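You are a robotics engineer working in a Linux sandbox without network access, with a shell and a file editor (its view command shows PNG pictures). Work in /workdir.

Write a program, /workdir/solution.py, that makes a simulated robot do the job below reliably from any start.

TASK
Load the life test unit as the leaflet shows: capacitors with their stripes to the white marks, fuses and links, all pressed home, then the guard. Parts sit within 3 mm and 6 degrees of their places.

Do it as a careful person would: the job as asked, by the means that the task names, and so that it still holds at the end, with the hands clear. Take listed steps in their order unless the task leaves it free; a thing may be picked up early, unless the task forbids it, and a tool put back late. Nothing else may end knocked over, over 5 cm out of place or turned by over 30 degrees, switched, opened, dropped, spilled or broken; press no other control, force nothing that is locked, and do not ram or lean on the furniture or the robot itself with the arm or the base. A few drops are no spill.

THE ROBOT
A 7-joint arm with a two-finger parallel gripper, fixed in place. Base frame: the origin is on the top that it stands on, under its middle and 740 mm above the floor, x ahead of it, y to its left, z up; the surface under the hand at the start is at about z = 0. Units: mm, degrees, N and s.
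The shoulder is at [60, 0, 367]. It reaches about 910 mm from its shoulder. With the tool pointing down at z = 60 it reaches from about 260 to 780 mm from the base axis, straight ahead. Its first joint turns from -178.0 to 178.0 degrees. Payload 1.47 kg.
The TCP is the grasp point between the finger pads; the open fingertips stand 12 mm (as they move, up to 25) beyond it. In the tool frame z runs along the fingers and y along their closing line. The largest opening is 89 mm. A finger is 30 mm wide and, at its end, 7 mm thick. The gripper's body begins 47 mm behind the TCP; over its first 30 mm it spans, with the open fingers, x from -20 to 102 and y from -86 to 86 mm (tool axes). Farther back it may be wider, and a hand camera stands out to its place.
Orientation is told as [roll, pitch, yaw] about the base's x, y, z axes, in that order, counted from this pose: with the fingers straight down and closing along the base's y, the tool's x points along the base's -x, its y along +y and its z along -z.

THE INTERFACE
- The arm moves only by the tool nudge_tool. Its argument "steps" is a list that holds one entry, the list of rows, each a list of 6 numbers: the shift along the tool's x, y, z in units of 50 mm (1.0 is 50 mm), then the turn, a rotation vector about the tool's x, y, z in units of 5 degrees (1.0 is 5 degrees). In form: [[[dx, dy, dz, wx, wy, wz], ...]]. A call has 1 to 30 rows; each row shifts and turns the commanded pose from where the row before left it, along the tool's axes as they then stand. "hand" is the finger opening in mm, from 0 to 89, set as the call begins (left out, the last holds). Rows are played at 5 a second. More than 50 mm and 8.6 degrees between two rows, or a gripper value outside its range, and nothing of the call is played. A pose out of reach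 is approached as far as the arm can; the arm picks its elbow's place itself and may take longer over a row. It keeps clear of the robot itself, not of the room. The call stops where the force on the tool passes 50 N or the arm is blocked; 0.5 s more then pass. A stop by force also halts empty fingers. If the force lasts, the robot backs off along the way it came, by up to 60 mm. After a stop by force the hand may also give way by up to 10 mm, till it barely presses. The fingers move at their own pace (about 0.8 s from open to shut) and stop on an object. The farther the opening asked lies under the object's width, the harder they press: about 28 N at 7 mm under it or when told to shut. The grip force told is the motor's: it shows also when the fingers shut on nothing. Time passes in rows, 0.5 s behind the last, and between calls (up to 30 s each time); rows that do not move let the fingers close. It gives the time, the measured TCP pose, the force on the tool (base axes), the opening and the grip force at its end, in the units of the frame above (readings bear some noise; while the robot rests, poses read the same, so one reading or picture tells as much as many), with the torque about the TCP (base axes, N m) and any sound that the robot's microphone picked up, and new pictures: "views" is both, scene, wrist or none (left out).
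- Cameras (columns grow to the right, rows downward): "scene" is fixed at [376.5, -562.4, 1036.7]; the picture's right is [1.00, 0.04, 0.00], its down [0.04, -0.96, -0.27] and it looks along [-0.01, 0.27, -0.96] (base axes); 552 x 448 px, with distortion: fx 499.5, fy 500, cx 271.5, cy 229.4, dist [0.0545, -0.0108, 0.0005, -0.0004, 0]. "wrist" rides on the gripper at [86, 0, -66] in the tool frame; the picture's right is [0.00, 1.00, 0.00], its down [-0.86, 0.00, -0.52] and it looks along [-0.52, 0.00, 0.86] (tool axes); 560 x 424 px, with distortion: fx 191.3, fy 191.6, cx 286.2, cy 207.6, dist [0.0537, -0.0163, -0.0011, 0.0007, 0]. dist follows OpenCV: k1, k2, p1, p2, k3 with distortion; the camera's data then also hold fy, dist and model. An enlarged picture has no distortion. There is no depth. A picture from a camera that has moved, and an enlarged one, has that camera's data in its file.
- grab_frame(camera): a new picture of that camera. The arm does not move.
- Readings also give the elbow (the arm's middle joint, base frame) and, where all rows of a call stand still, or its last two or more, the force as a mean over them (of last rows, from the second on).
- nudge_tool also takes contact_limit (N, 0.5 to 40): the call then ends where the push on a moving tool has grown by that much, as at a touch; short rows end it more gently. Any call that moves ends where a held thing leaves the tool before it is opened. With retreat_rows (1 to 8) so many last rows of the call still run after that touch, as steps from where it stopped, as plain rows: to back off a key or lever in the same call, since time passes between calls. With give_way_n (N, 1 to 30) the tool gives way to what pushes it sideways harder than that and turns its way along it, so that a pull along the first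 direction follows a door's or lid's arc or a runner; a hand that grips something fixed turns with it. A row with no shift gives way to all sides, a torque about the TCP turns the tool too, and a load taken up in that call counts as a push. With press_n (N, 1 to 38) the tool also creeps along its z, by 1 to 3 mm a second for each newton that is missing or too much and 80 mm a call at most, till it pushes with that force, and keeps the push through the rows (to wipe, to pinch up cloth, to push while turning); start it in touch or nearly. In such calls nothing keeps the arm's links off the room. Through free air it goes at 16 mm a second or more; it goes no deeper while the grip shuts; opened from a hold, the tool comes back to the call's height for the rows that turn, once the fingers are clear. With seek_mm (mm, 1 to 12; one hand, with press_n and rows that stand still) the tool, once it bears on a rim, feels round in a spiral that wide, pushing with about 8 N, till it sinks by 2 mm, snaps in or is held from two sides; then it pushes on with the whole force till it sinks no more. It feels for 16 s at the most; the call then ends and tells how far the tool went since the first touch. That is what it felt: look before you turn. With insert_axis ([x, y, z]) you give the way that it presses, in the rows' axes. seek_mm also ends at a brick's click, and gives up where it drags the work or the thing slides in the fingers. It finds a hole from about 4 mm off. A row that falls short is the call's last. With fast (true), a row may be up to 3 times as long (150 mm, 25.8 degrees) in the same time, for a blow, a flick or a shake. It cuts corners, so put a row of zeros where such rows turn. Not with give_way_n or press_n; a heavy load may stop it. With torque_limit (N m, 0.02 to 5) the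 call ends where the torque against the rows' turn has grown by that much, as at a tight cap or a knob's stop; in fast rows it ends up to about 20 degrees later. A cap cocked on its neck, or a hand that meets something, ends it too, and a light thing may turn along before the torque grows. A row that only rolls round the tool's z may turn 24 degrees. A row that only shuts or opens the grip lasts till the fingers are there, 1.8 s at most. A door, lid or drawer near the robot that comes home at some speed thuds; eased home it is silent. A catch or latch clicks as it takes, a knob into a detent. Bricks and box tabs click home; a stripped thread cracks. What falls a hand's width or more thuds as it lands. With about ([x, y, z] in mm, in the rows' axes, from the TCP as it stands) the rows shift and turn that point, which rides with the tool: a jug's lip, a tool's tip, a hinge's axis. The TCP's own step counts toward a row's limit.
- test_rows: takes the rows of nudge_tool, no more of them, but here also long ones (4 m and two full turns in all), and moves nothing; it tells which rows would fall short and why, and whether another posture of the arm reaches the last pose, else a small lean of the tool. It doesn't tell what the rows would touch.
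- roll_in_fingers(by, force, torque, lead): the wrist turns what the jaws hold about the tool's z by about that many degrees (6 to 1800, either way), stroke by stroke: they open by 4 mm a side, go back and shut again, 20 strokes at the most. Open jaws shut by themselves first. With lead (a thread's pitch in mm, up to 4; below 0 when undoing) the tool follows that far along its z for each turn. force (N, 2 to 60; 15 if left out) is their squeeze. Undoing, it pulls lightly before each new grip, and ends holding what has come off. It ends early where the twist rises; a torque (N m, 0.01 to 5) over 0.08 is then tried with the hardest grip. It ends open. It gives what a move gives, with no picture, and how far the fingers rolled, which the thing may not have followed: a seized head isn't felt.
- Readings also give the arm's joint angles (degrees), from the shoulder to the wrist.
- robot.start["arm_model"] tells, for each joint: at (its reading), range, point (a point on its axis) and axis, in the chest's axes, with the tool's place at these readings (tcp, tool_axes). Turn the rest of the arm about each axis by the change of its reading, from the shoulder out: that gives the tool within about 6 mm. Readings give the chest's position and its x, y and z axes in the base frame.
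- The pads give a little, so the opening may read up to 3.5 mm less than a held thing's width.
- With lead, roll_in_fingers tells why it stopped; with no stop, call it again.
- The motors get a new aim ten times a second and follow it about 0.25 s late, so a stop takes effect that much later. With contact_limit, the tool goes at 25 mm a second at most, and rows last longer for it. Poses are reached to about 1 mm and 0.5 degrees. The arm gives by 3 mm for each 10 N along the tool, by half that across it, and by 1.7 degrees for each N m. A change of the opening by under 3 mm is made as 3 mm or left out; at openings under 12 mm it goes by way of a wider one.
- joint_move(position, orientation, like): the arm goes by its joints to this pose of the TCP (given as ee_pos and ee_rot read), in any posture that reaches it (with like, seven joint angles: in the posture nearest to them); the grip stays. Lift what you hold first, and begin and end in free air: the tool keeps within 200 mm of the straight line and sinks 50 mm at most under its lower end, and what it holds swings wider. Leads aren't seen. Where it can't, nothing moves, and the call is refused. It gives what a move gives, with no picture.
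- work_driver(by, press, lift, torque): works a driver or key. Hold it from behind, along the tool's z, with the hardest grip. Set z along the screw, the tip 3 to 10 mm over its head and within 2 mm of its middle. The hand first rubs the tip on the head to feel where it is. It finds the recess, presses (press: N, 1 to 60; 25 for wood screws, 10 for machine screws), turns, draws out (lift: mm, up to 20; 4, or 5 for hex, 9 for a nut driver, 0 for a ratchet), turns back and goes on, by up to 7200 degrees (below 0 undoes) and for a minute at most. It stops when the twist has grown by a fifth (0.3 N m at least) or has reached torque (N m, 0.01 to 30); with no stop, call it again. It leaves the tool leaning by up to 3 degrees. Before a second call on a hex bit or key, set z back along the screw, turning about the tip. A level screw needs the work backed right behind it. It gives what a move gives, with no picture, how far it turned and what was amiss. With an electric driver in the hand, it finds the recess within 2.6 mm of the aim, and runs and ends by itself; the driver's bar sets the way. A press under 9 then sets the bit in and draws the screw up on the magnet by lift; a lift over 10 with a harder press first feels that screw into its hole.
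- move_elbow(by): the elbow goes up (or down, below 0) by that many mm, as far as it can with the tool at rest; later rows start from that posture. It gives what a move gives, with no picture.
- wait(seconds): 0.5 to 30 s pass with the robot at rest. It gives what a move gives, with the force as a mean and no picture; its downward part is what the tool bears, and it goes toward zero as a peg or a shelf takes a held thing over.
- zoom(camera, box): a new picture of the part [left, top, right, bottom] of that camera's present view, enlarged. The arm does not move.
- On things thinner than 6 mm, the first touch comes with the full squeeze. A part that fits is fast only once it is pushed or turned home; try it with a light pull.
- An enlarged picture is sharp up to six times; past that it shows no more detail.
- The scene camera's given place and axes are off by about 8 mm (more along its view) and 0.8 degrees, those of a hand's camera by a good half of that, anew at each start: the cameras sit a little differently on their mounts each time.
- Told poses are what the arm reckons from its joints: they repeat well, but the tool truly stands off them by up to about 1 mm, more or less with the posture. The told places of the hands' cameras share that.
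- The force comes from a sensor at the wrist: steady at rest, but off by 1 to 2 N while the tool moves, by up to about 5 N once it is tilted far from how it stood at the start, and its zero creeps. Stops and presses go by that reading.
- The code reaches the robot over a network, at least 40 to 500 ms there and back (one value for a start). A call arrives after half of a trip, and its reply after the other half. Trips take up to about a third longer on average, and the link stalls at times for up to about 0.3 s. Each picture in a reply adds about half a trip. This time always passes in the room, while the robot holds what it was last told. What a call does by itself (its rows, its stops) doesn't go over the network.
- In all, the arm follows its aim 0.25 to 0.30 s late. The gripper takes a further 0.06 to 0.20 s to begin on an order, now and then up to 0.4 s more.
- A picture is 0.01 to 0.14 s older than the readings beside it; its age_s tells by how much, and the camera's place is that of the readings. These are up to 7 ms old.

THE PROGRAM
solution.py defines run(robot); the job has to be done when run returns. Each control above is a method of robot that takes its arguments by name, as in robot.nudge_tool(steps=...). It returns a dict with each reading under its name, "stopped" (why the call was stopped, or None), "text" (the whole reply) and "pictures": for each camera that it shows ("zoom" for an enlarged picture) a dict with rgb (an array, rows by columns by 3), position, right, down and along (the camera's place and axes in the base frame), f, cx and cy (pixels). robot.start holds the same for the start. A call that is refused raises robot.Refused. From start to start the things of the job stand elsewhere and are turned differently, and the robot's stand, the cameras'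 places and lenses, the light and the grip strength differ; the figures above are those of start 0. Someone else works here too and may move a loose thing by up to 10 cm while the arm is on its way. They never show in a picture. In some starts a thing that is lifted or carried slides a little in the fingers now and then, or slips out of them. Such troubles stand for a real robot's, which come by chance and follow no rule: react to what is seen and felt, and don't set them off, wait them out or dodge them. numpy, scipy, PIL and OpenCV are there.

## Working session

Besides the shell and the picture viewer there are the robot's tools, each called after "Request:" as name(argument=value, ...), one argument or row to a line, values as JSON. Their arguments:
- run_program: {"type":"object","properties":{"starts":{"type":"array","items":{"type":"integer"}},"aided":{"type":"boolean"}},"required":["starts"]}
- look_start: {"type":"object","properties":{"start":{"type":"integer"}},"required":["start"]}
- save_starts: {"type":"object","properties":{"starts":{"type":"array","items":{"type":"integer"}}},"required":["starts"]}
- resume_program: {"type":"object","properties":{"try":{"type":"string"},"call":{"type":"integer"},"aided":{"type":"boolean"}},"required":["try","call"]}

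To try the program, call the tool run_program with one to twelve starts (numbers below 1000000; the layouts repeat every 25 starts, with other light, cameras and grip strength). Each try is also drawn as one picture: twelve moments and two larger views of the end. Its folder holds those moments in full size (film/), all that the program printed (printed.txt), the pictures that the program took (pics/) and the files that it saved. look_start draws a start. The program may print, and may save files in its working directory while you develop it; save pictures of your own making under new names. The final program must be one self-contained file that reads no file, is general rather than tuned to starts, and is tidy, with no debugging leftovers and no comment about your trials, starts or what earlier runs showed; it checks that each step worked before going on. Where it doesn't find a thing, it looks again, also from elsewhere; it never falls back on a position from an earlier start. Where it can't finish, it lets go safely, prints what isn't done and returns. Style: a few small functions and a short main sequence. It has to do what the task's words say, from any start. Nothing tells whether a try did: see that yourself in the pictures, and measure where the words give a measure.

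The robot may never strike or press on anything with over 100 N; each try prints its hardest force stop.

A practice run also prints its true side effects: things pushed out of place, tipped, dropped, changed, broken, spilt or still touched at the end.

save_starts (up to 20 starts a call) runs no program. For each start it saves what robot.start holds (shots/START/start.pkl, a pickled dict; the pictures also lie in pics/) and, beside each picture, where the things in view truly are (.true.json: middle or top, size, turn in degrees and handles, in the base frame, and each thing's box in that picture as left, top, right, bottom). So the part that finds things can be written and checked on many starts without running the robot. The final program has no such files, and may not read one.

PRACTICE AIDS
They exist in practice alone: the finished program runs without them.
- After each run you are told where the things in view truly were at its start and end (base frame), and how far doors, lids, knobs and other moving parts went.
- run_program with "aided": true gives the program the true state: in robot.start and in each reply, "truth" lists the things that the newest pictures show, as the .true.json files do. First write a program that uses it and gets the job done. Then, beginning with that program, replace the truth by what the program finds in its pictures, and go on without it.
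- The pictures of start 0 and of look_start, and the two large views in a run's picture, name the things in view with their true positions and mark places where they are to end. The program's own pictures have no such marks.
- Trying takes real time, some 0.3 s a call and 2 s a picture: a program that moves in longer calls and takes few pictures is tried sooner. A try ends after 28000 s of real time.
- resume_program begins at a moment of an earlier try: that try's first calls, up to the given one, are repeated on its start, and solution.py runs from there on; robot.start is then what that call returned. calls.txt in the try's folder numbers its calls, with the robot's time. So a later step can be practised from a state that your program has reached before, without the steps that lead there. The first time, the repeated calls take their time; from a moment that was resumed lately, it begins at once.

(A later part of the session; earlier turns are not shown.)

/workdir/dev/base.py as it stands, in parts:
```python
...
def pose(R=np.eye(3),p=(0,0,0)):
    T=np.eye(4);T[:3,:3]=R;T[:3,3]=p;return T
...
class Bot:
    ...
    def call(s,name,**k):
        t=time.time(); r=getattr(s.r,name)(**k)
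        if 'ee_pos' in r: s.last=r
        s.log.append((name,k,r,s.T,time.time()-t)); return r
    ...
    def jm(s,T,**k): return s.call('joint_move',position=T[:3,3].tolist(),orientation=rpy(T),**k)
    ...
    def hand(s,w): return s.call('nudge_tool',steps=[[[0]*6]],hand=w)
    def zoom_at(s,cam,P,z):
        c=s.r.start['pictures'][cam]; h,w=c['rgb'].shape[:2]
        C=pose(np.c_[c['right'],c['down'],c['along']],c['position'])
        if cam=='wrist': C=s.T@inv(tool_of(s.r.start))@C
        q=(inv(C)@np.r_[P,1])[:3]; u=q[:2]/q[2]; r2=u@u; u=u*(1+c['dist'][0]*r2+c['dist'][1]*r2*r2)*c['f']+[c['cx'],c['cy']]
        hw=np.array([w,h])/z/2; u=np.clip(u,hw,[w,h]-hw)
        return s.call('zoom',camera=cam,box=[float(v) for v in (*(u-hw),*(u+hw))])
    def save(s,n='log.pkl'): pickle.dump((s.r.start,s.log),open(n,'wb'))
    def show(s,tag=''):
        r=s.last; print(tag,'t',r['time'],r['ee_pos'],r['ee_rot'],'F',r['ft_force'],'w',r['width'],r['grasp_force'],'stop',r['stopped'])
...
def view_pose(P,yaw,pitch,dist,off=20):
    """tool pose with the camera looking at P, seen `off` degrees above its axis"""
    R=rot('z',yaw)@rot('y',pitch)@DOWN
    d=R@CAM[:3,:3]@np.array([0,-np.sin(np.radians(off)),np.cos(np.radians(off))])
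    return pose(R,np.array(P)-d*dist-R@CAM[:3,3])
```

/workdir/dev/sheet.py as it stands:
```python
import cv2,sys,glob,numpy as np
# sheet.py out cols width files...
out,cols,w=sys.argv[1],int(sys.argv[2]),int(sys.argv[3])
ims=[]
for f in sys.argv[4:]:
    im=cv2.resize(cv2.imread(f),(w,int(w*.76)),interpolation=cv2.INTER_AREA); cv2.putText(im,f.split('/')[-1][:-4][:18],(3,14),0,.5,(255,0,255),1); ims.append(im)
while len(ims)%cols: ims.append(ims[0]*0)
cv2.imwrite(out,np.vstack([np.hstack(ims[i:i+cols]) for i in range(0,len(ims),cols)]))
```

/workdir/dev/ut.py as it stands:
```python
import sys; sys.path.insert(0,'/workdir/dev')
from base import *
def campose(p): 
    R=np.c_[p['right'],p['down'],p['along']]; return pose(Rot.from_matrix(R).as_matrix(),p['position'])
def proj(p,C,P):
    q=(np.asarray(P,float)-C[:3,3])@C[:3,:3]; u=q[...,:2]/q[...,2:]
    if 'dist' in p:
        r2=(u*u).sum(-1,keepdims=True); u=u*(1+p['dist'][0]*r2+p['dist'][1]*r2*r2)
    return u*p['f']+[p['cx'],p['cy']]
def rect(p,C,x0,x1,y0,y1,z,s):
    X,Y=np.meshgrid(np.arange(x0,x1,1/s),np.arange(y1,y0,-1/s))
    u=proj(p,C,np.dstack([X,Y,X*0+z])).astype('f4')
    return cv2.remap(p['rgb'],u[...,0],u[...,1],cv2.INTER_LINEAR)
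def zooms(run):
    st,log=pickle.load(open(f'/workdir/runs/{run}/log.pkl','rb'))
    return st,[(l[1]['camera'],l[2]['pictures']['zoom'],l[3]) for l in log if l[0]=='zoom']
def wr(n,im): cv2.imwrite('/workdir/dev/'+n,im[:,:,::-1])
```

View /workdir/dev/a.png

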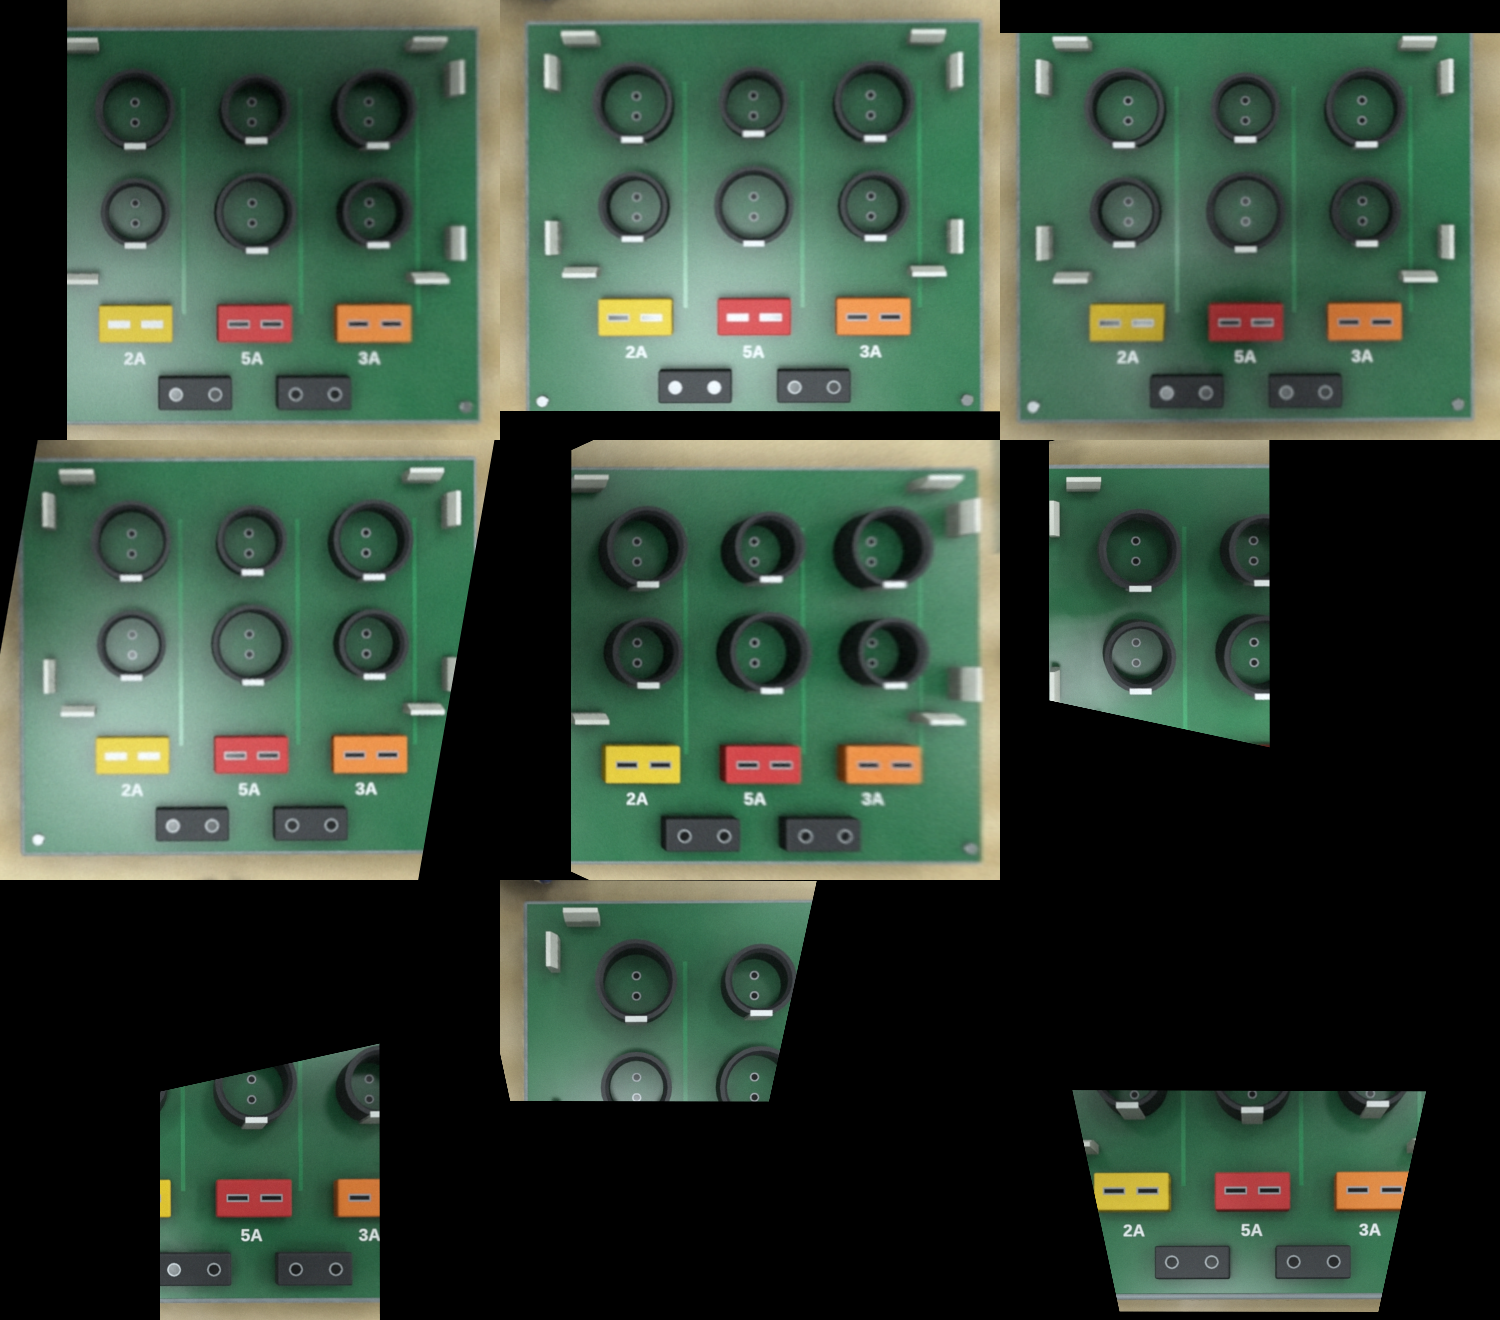

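```bash
cd /workdir/dev; cat > ba.py <<'E'
from ut import *
from scipy.optimize import least_squares
st,Z=zooms('005_start3')
W=[z for z in Z if z[0]=='wrist'][:9]
F=[]
for x in (-59,0,59):
    for y in (60,50,10,0): F.append(('pin',490+x,65+y,30))
    for y in (38,-13): F.append(('mark',490+x,65+y,41))
    F.append(('fuse',490+x,65-50,36))
for x in (-30,30): F.append(('link',490+x,65-84,36))
P=np.array([f[1:] for f in F],float)
def tmpl(kind,s):
    g=np.arange(-int(s*(4 if kind=='pin' else 8 if kind=='mark' else 21)),int(s*(4 if kind=='pin' else 8 if kind=='mark' else 21))+1)/s
    X,Y=np.meshgrid(g,g)
    if kind=='pin': r=np.hypot(X,Y); t=1.0*((r>1.3)&(r<2.2))-1.0*(r<1.3)
    if kind=='mark': t=1.0*((abs(X)<5.3)&(abs(Y)<1.6)); t=t[abs(g)<4]
    if kind=='fuse': t=1.0*((abs(X)<18.3)&(abs(Y)<8.8)); t=t[abs(g)<12]
    if kind=='link': r=np.hypot(abs(X)-10,Y); t=1.0*((r>2.5)&(r<3.4)); t=t[abs(g)<5][:,abs(g)<15]
    return cv2.GaussianBlur(t.astype('f4'),(0,0),s*.3)
def D(x): return pose(Rot.from_rotvec(x[3:6]/200).as_matrix(),x[:3])
x=np.zeros(6)
for it,sr in enumerate((4.5,3,2,1.5)):
    obs=[]
    for vi,(c,p,T) in enumerate(W):
        C=campose(p)@D(x)
        for k,f in enumerate(F):
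            s=6;t=tmpl(f[0],s); hx=t.shape[1]//2/s+sr; hy=t.shape[0]//2/s+sr
            X,Y=np.meshgrid(np.arange(-round(hx*s),round(hx*s)+1)/s,np.arange(-round(hy*s),round(hy*s)+1)/s)
            u=proj(p,C,np.dstack([X+P[k,0],Y+P[k,1],X*0+P[k,2]])).astype('f4')
            if u.min()<0 or u[...,0].max()>559 or u[...,1].max()>419: continue
            im=cv2.remap(p['rgb'],u[...,0],u[...,1],1).astype('f4')
            g=im[...,0] if f[0]=='fuse' else im.mean(2)
            m=cv2.matchTemplate(g,t,cv2.TM_CCOEFF_NORMED); i,j=np.unravel_index(m.argmax(),m.shape)
            if m.max()<.55 or i in(0,m.shape[0]-1) or j in (0,m.shape[1]-1): continue
            d=lambda a,b,c:.5*(a-c)/(a-2*b+c)
            dx=(j+d(*m[i,j-1:j+2])-(m.shape[1]-1)/2)/s; dy=(i+d(*m[i-1:i+2,j])-(m.shape[0]-1)/2)/s
            obs.append((vi,k,proj(p,C,P[k]+[dx,dy,0])))
    def res(v):
        Q=v[6:].reshape(-1,3); Cs=[campose(p)@D(v) for c,p,T in W]
        return np.r_[np.concatenate([proj(W[vi][1],Cs[vi],Q[k])-u for vi,k,u in obs]),v[:6]*.02]
    r=least_squares(res,np.r_[x,P.ravel()],loss='soft_l1',f_scale=.5); x=r.x[:6];P=r.x[6:].reshape(-1,3)
    print(len(obs),np.round(x,2),np.median(abs(r.fun)),np.std(r.fun))
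for f,q in zip(F,P): print(f[0],np.round(q-[490,65,0],2))
np.save('he3.npy',D(x))
E
python3 ba.py
```

```text
130 [ 0.16 -0.49  0.21  0.4   0.86  1.39] 0.15406003341405494 0.24440655915211218
139 [ 0.11 -0.65  0.31  0.32  0.94  1.28] 0.1660414551129037 0.2552043595702059
141 [ 0.11 -0.68  0.33  0.3   0.95  1.27] 0.1661306643707121 0.2560152770988928
141 [ 0.11 -0.68  0.33  0.3   0.95  1.28] 0.1651361347825855 0.2559001173459473
pin [-58.36  60.86  34.74]
pin [-58.37  50.89  34.77]
pin [-58.39  10.79  34.73]
pin [-58.43   0.79  34.78]
mark [-58.37  37.67  45.69]
mark [-58.43  -9.91  46.  ]
fuse [-58.46 -48.31  40.17]
pin [-0.27 60.82 34.69]
pin [-0.26 50.87 34.69]
pin [-0.31 10.77 34.68]
pin [-0.42  0.86 35.01]
mark [-0.3  40.1  45.72]
mark [ -0.39 -12.39  46.18]
fuse [ -0.46 -48.2   40.42]
pin [57.83 60.72 34.53]
pin [57.81 50.8  34.53]
pin [57.8  10.68 34.56]
pin [57.76  0.71 34.67]
mark [57.75 37.52 45.7 ]
mark [57.66 -9.97 46.05]
fuse [ 57.65 -48.3   39.95]
link [-29.4  -82.21  41.19]
link [ 28.63 -82.21  41.13]
```

```bash
cd /workdir; cat > dev/e2.py <<'E'
def run(robot):
    b=Bot(robot)
    b.hand(89)
    sc=np.array(robot.start['pictures']['scene']['position'])
    P=np.array([520,60,200.]); v=(sc-P)/np.linalg.norm(sc-P)
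    # tool x towards the scene camera, then tool y towards it
    z=np.array([1,0,0.]); z-=v*(z@v); z/=np.linalg.norm(z)
    for R,ws in ((np.c_[v,np.cross(z,v),z],(89,45,0)),(np.c_[np.cross(v,z),v,z],(45,)),(np.c_[-v,np.cross(z,-v),z],(45,))):
        try: b.jm(pose(R,P+z*120))
        except robot.Refused as e: print(e); continue
        for w in ws:
            b.hand(w); b.call('wait',seconds=1); b.show()
            b.zoom_at('scene',P+z*20,2.2)
    b.hand(89)
    for P,yaw,pitch,d,zz in (([260,100,20],0,10,330,2.6),([260,100,20],90,10,330,2.6),([260,100,20],180,-10,330,2.4),([720,30,20],0,-10,260,2.6),([720,30,20],-70,0,260,2.6),([733,180,60],20,-15,330,2.6),([733,180,60],70,-15,330,2.6),([120,0,80],180,-25,420,1.8),([120,0,80],130,-25,420,1.8),([530,400,120],90,-15,420,1.6),([530,400,120],50,-15,420,1.6)):
        try: b.jm(view_pose(P,yaw,pitch,d)); b.show()
        except robot.Refused as e: print(P,e); continue
        b.zoom_at('wrist',P,zz)
    b.save()
E
cat dev/base.py dev/e2.py > solution.py
```

```text
(no output)
```

Request:
run_program(
  starts=[3],
  aided=true,
)

```text
start 3: the program ran to its end; ended at 68 s after 42 calls; force stops 0; side effects: none; picture: runs/006_start3/film.png
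truly, at the start (base frame, mm): life test unit middle [490.0, 65.0, 30.0], turned 0.0 degrees; clear guard middle [733.0, 180.0, 48.0], turned 0.0 degrees; blue test capacitor middle [221.0, 171.0, 27.0], turned 10.0 degrees; brown test capacitor middle [395.0, 294.0, 12.0], turned 62.0 degrees; blue test capacitor middle [373.0, 199.0, 27.0], turned 67.0 degrees; brown test capacitor middle [175.0, 9.0, 25.0], turned -8.0 degrees; blue test capacitor middle [286.0, 2.0, 27.0], turned 99.0 degrees; brown test capacitor middle [172.0, 112.0, 25.0], turned 88.0 degrees; yellow plug-in fuse middle [681.0, 277.0, 5.0], turned 4.0 degrees; red plug-in fuse middle [710.0, 34.0, 17.0], turned -47.0 degrees; orange plug-in fuse middle [480.0, -72.0, 10.0], turned -2.0 degrees; white link plug middle [555.0, 241.0, 18.0], turned -172.0 degrees; white link plug middle [660.0, -71.0, 15.0], turned 0.0 degrees; leaflet middle [532.0, 428.0, 133.0], turned 4.0 degrees; red test lead middle [85.0, 356.0, 3.0]
truly, at the end (base frame, mm): life test unit middle [490.0, 65.0, 30.0], turned 0.0 degrees; clear guard middle [733.0, 180.0, 48.0], turned 0.0 degrees; blue test capacitor middle [221.0, 171.0, 27.0], turned 10.0 degrees; brown test capacitor middle [395.0, 294.0, 12.0], turned 62.0 degrees; blue test capacitor middle [373.0, 199.0, 27.0], turned 67.0 degrees; brown test capacitor middle [175.0, 9.0, 25.0], turned -8.0 degrees; blue test capacitor middle [286.0, 2.0, 27.0], turned 99.0 degrees; brown test capacitor middle [172.0, 112.0, 25.0], turned 88.0 degrees; yellow plug-in fuse middle [681.0, 277.0, 5.0], turned 4.0 degrees; red plug-in fuse middle [710.0, 34.0, 17.0], turned -47.0 degrees; orange plug-in fuse middle [480.0, -72.0, 10.0], turned -2.0 degrees;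 white link plug middle [555.0, 241.0, 18.0], turned -172.0 degrees; white link plug middle [660.0, -71.0, 15.0], turned 0.0 degrees; leaflet middle [532.0, 428.0, 133.0], turned 4.0 degrees
 t 6.9 [639.9, 57.7, 206.4] [-97.3, 66.8, 82.0] F [-1.1, 0.1, 0.3] w 88.7 0.0 stop None
 t 9.9 [639.9, 57.8, 206.4] [-97.3, 66.8, 82.0] F [-1.1, 0.1, 0.4] w 45.0 0.1 stop None
 t 13.1 [639.9, 57.8, 206.4] [-97.3, 66.8, 82.0] F [-1.1, 0.1, 0.4] w 0.0 23.1 stop None
 t 22.0 [639.9, 57.2, 206.5] [93.2, 22.8, -90.0] F [-1.3, 0.2, -0.1] w 45.3 0.0 stop None
 t 26.6 [639.9, 57.5, 206.1] [97.2, -66.9, -97.8] F [-1.3, 0.1, -0.1] w 45.3 0.1 stop None
 t 32.7 [327.1, 100.4, 269.9] [0.1, 9.9, 0.1] F [0.3, -0.1, 0.1] w 88.7 0.0 stop None
 t 38.9 [260.5, 167.6, 269.5] [-0.2, 9.8, 90.2] F [0.2, -0.2, 0.2] w 88.7 0.1 stop None
 t 41.2 [282.1, 99.7, 277.5] [0.0, -9.8, -180.0] F [0.4, 0.0, -0.1] w 88.7 0.2 stop None
 t 44.2 [723.1, 29.8, 212.6] [-0.2, -9.7, -0.1] F [-0.2, 0.1, -0.2] w 88.7 0.1 stop None
 t 50.3 [732.3, -3.9, 209.2] [0.0, -0.2, -70.1] F [-0.1, -0.1, 0.1] w 88.7 0.0 stop None
 t 52.6 [691.0, 164.6, 314.7] [-0.2, -15.0, 20.3] F [-0.2, 0.2, -0.2] w 88.7 0.1 stop None
 t 58.9 [717.9, 138.5, 315.2] [-0.3, -14.9, 70.2] F [-0.2, 0.3, -0.2] w 88.7 0.1 stop None
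 t 61.6 [261.0, -0.4, 396.6] [-0.3, -24.9, -179.8] F [0.4, -0.1, 0.4] w 88.7 0.0 stop None
 t 63.1 [210.5, -108.2, 395.9] [-0.2, -24.8, 130.0] F [0.0, 0.1, 0.3] w 88.7 0.1 stop None
 t 65.5 [529.9, 317.3, 455.8] [-0.1, -14.8, 90.2] F [-0.6, 0.3, -0.1] w 88.7 0.1 stop None
 t 68.1 [476.1, 335.5, 455.8] [0.1, -15.0, 49.8] F [-0.3, 0.2, 0.3] w 88.7 0.0 stop None
```

```bash
cd /workdir/dev; d=$(ls ../runs | tail -1); cat > t.py <<E
from ut import *
st,Z=zooms('$d')
ims=[]
for c,p,T in Z:
    if c!='scene': continue
    C=campose(p); v=(C[:3,3]-T[:3,3]); a=1 if abs(v@T[:3,0])>abs(v@T[:3,1]) else 0
    U,W=np.meshgrid(np.arange(-130,130,.5),np.arange(-290,40,.5))
    u=proj(p,C,T[:3,3]+U[...,None]*T[:3,a]+W[...,None]*T[:3,2]).astype('f4')
    im=cv2.remap(p['rgb'],u[...,0],u[...,1],1)
    for k in range(-120,130,20): im[::4,(k+130)*2]=(255,0,255) if k else (255,255,0)
    for k in range(-280,40,20): im[(k+290)*2,::4]=(255,0,255) if k else (255,255,0)
    ims.append(im)
wr('a.png',np.hstack(ims[1:4]))
E
python3 t.py; python3 sheet.py b.png 4 420 $(ls ../runs/$d/pics/*zoom.png | tail -n +6)
```

```text
(no output)
```

View /workdir/dev/a.png

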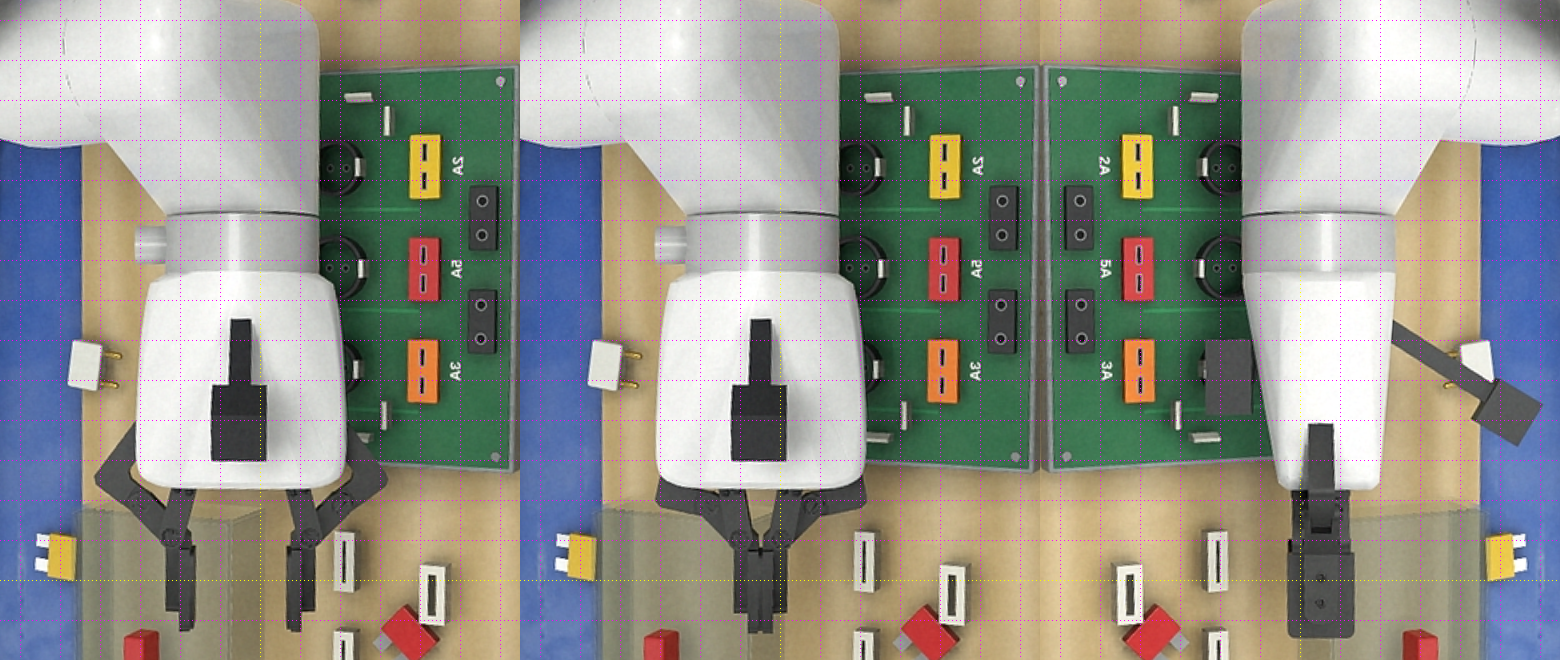

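View /workdir/dev/b.png

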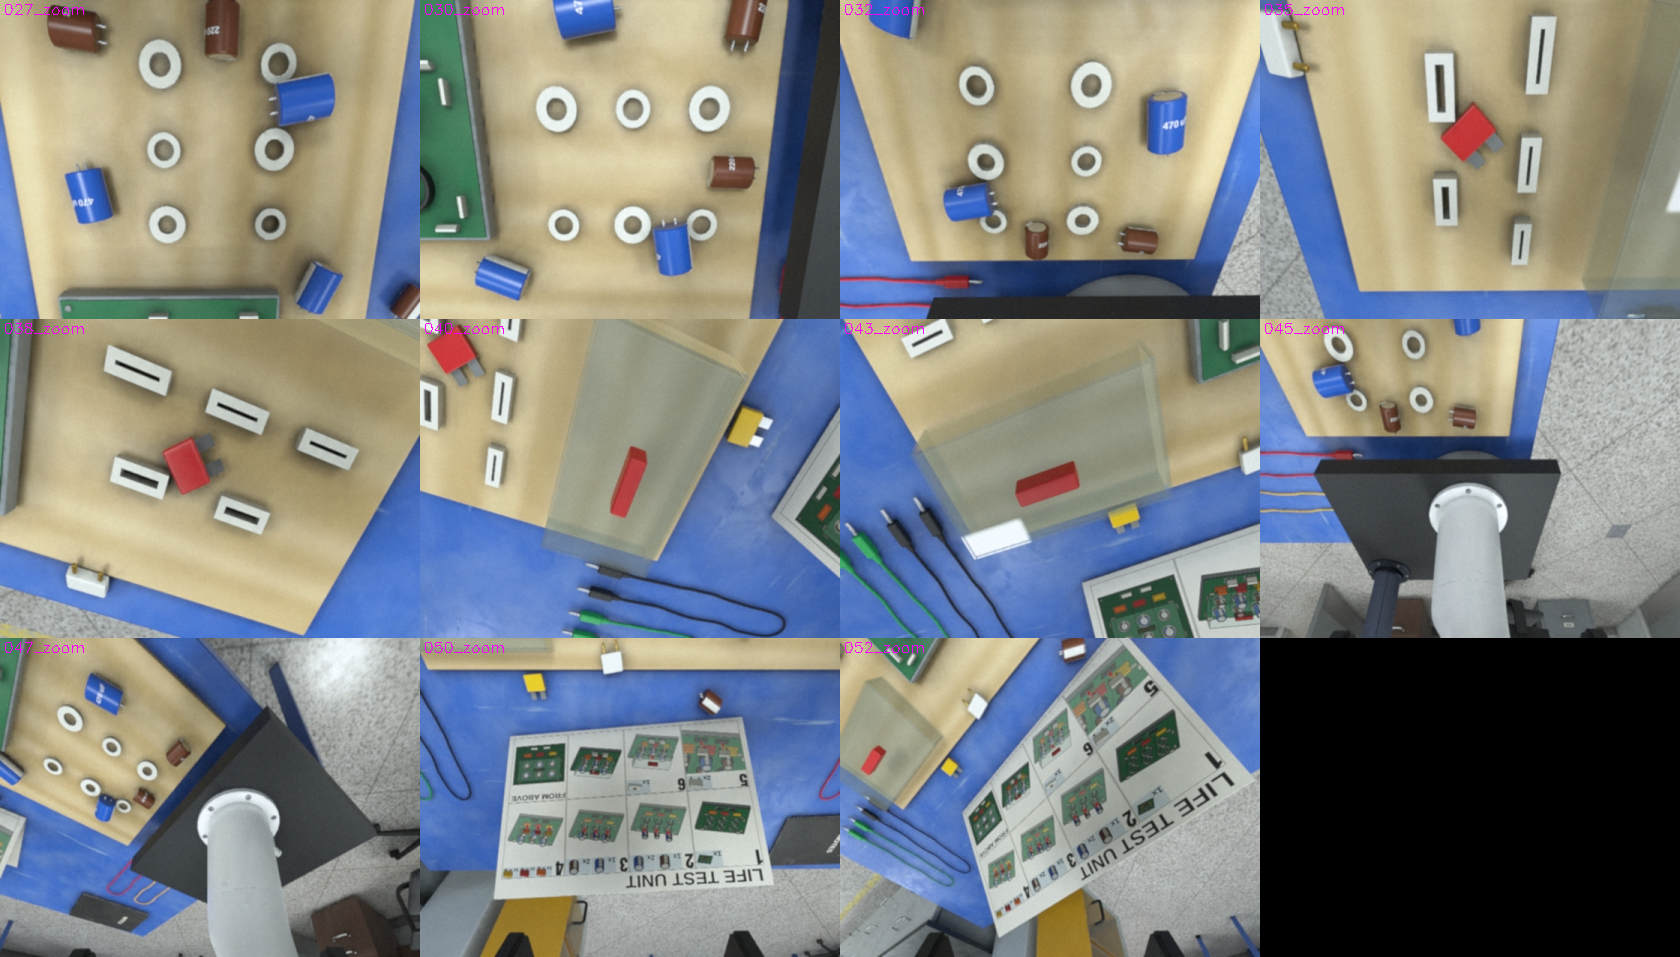

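```bash
cd /workdir/dev; cat >> ut.py <<'E'
def tri(obs):
    A=np.zeros((3,3));b=np.zeros(3)
    for p,C,u in obs:
        d=C[:3,:3]@np.r_[(np.array(u,float)-[p['cx'],p['cy']])/p['f'],1]; d/=np.linalg.norm(d); M=np.eye(3)-np.outer(d,d); A+=M;b+=M@C[:3,3]
    return np.linalg.solve(A,b)
def onz(p,C,u,z):
    d=C[:3,:3]@np.r_[(np.array(u,float)-[p['cx'],p['cy']])/p['f'],1]; return C[:3,3]+d*(z-C[2,3])/d[2]
E
cat > t.py <<'E'
from ut import *
st,Z=zooms('006_start3'); H=np.load('he3.npy')
W=[(p,campose(p)@H) for c,p,T in Z if c=='wrist']
S=560/420
def t(*o): return np.round(tri([(*W[i],(np.array(u)-[420*(i%4),319*(i//4)])*[S,420/319]) for i,u in o]),1)
print('plate corners',t((7,(1316,460)),(8,(131,862))),t((7,(1559,460)),(8,(268,708))))
print('plate back', t((7,(1529,578)),(8,(375,838))), onz(*W[7],(np.array([1316,460])-[1260,319])*S,100),onz(*W[7],(np.array([1559,460])-[1260,319])*S,100),onz(*W[7],(np.array([1468,451])-[1260,319])*S,0), onz(*W[7],(np.array([1316,474])-[1260,319])*S,100))
print('col',[np.round(onz(*W[2],(np.array(u)-[840,0])*S,0)) for u in ((1068,295),(1130,274),(1192,295))])
print('leaflet',t((9,(510,736)),(10,(962,814))),t((9,(495,898)),(10,(998,936))),onz(*W[9],(np.array([742,717])-[420,638])*S,0),onz(*W[9],(np.array([772,884])-[420,638])*S,262))
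# holder tops: height by agreement of white masks
def white(im): return cv2.GaussianBlur(np.clip((im[...,2].astype('f4')/(im[...,0]+1.)-.8)*8,0,1)*(im[...,0]>150),(0,0),.7)
for nm,idx,b in (('rings',(0,1,2),(170,350,30,190)),('slots',(3,4),(620,820,-20,90))):
    sc=[]
    for z in np.arange(16,30,.5):
        ms=[white(rect(*W[i],*b,z,3)) for i in idx]; sc.append((np.prod(ms,0).sum(),z))
    z=max(sc)[1]; print(nm,z)
    m=np.min([white(rect(*W[i],*b,z,4)) for i in idx],0)>.5
    cs,h=cv2.findContours(m.astype('u1'),cv2.RETR_CCOMP,cv2.CHAIN_APPROX_NONE)
    for c,hh in zip(cs,h[0]):
        if cv2.contourArea(c)>300:
            (x,y),(w,l),a=cv2.minAreaRect(c); print('  ','hole' if hh[3]>=0 else 'out',round(b[0]+x/4-490,1),round(b[3]-y/4-95,1),round(w/4,1),round(l/4,1))
st,Z5=zooms('005_start3'); V=[(p,campose(p)@H) for c,p,T in Z5 if c=='wrist']
def grid(im,x0,y1,s,step=10):
    im=im.copy(); im[::step*s,::3]=(255,0,255); im[::3,::step*s]=(255,0,255); return im
a=grid(rect(*V[7],380,460,105,175,46,8),0,0,8); b=grid(rect(*V[5],380,460,105,175,46,8),0,0,8)
g=[grid(rect(*W[i],620,850,110,250,66,3),0,0,3) for i in (5,6)]
wr('a.png',np.vstack([np.hstack([a,b,np.zeros((560,100,3),'u1')]),np.hstack(g)]))
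E
python3 t.py
```

```text
plate corners [138.4 219.7  74.9] [ 138.7 -130.8   74.7]
plate back [-114.8 -129.7  115.3] [155.30170925 203.0554841  100.        ] [ 154.63220298 -122.34541219  100.        ] [ 1.05201078e+02 -5.47322783e-02  0.00000000e+00] [133.41814582 213.57939353 100.        ]
col [array([71., 75.,  0.]), array([105.,   0.,   0.]), array([ 69., -85.,   0.])]
leaflet [744.5 346.4  12.1] [732.5 491.5 266. ] [325.72213055 321.00853602   0.        ] [316.53857008 476.4135129  262.        ]
rings 17.5
   out -235.4 -30.3 27.0 27.4
   hole -235.5 -30.1 16.0 16.2
   out -175.2 -30.4 32.0 32.4
   hole -175.5 -30.4 16.0 16.2
   out -295.3 -30.2 31.9 32.0
   hole -295.5 -30.1 16.0 16.2
   out -175.1 60.0 26.0 26.2
   hole -175.2 60.0 16.5 17.0
   out -297.5 58.9 26.8 22.2
   out -235.2 60.0 31.5 31.5
   hole -235.2 60.1 16.5 16.2
slots 22.0
   out 259.9 -80.3 15.9 34.9
   hole 260.1 -80.2 25.2 5.5
   out 189.4 -80.1 15.8 35.2
   hole 189.6 -80.1 24.7 5.2
   out 294.8 -24.9 12.8 36.0
   hole 294.8 -25.0 26.0 3.0
   out 234.5 -24.9 12.8 36.0
   hole 234.6 -24.9 26.2 2.8
   out 174.5 -24.9 12.7 36.0
   hole 174.5 -24.9 26.0 2.8
```

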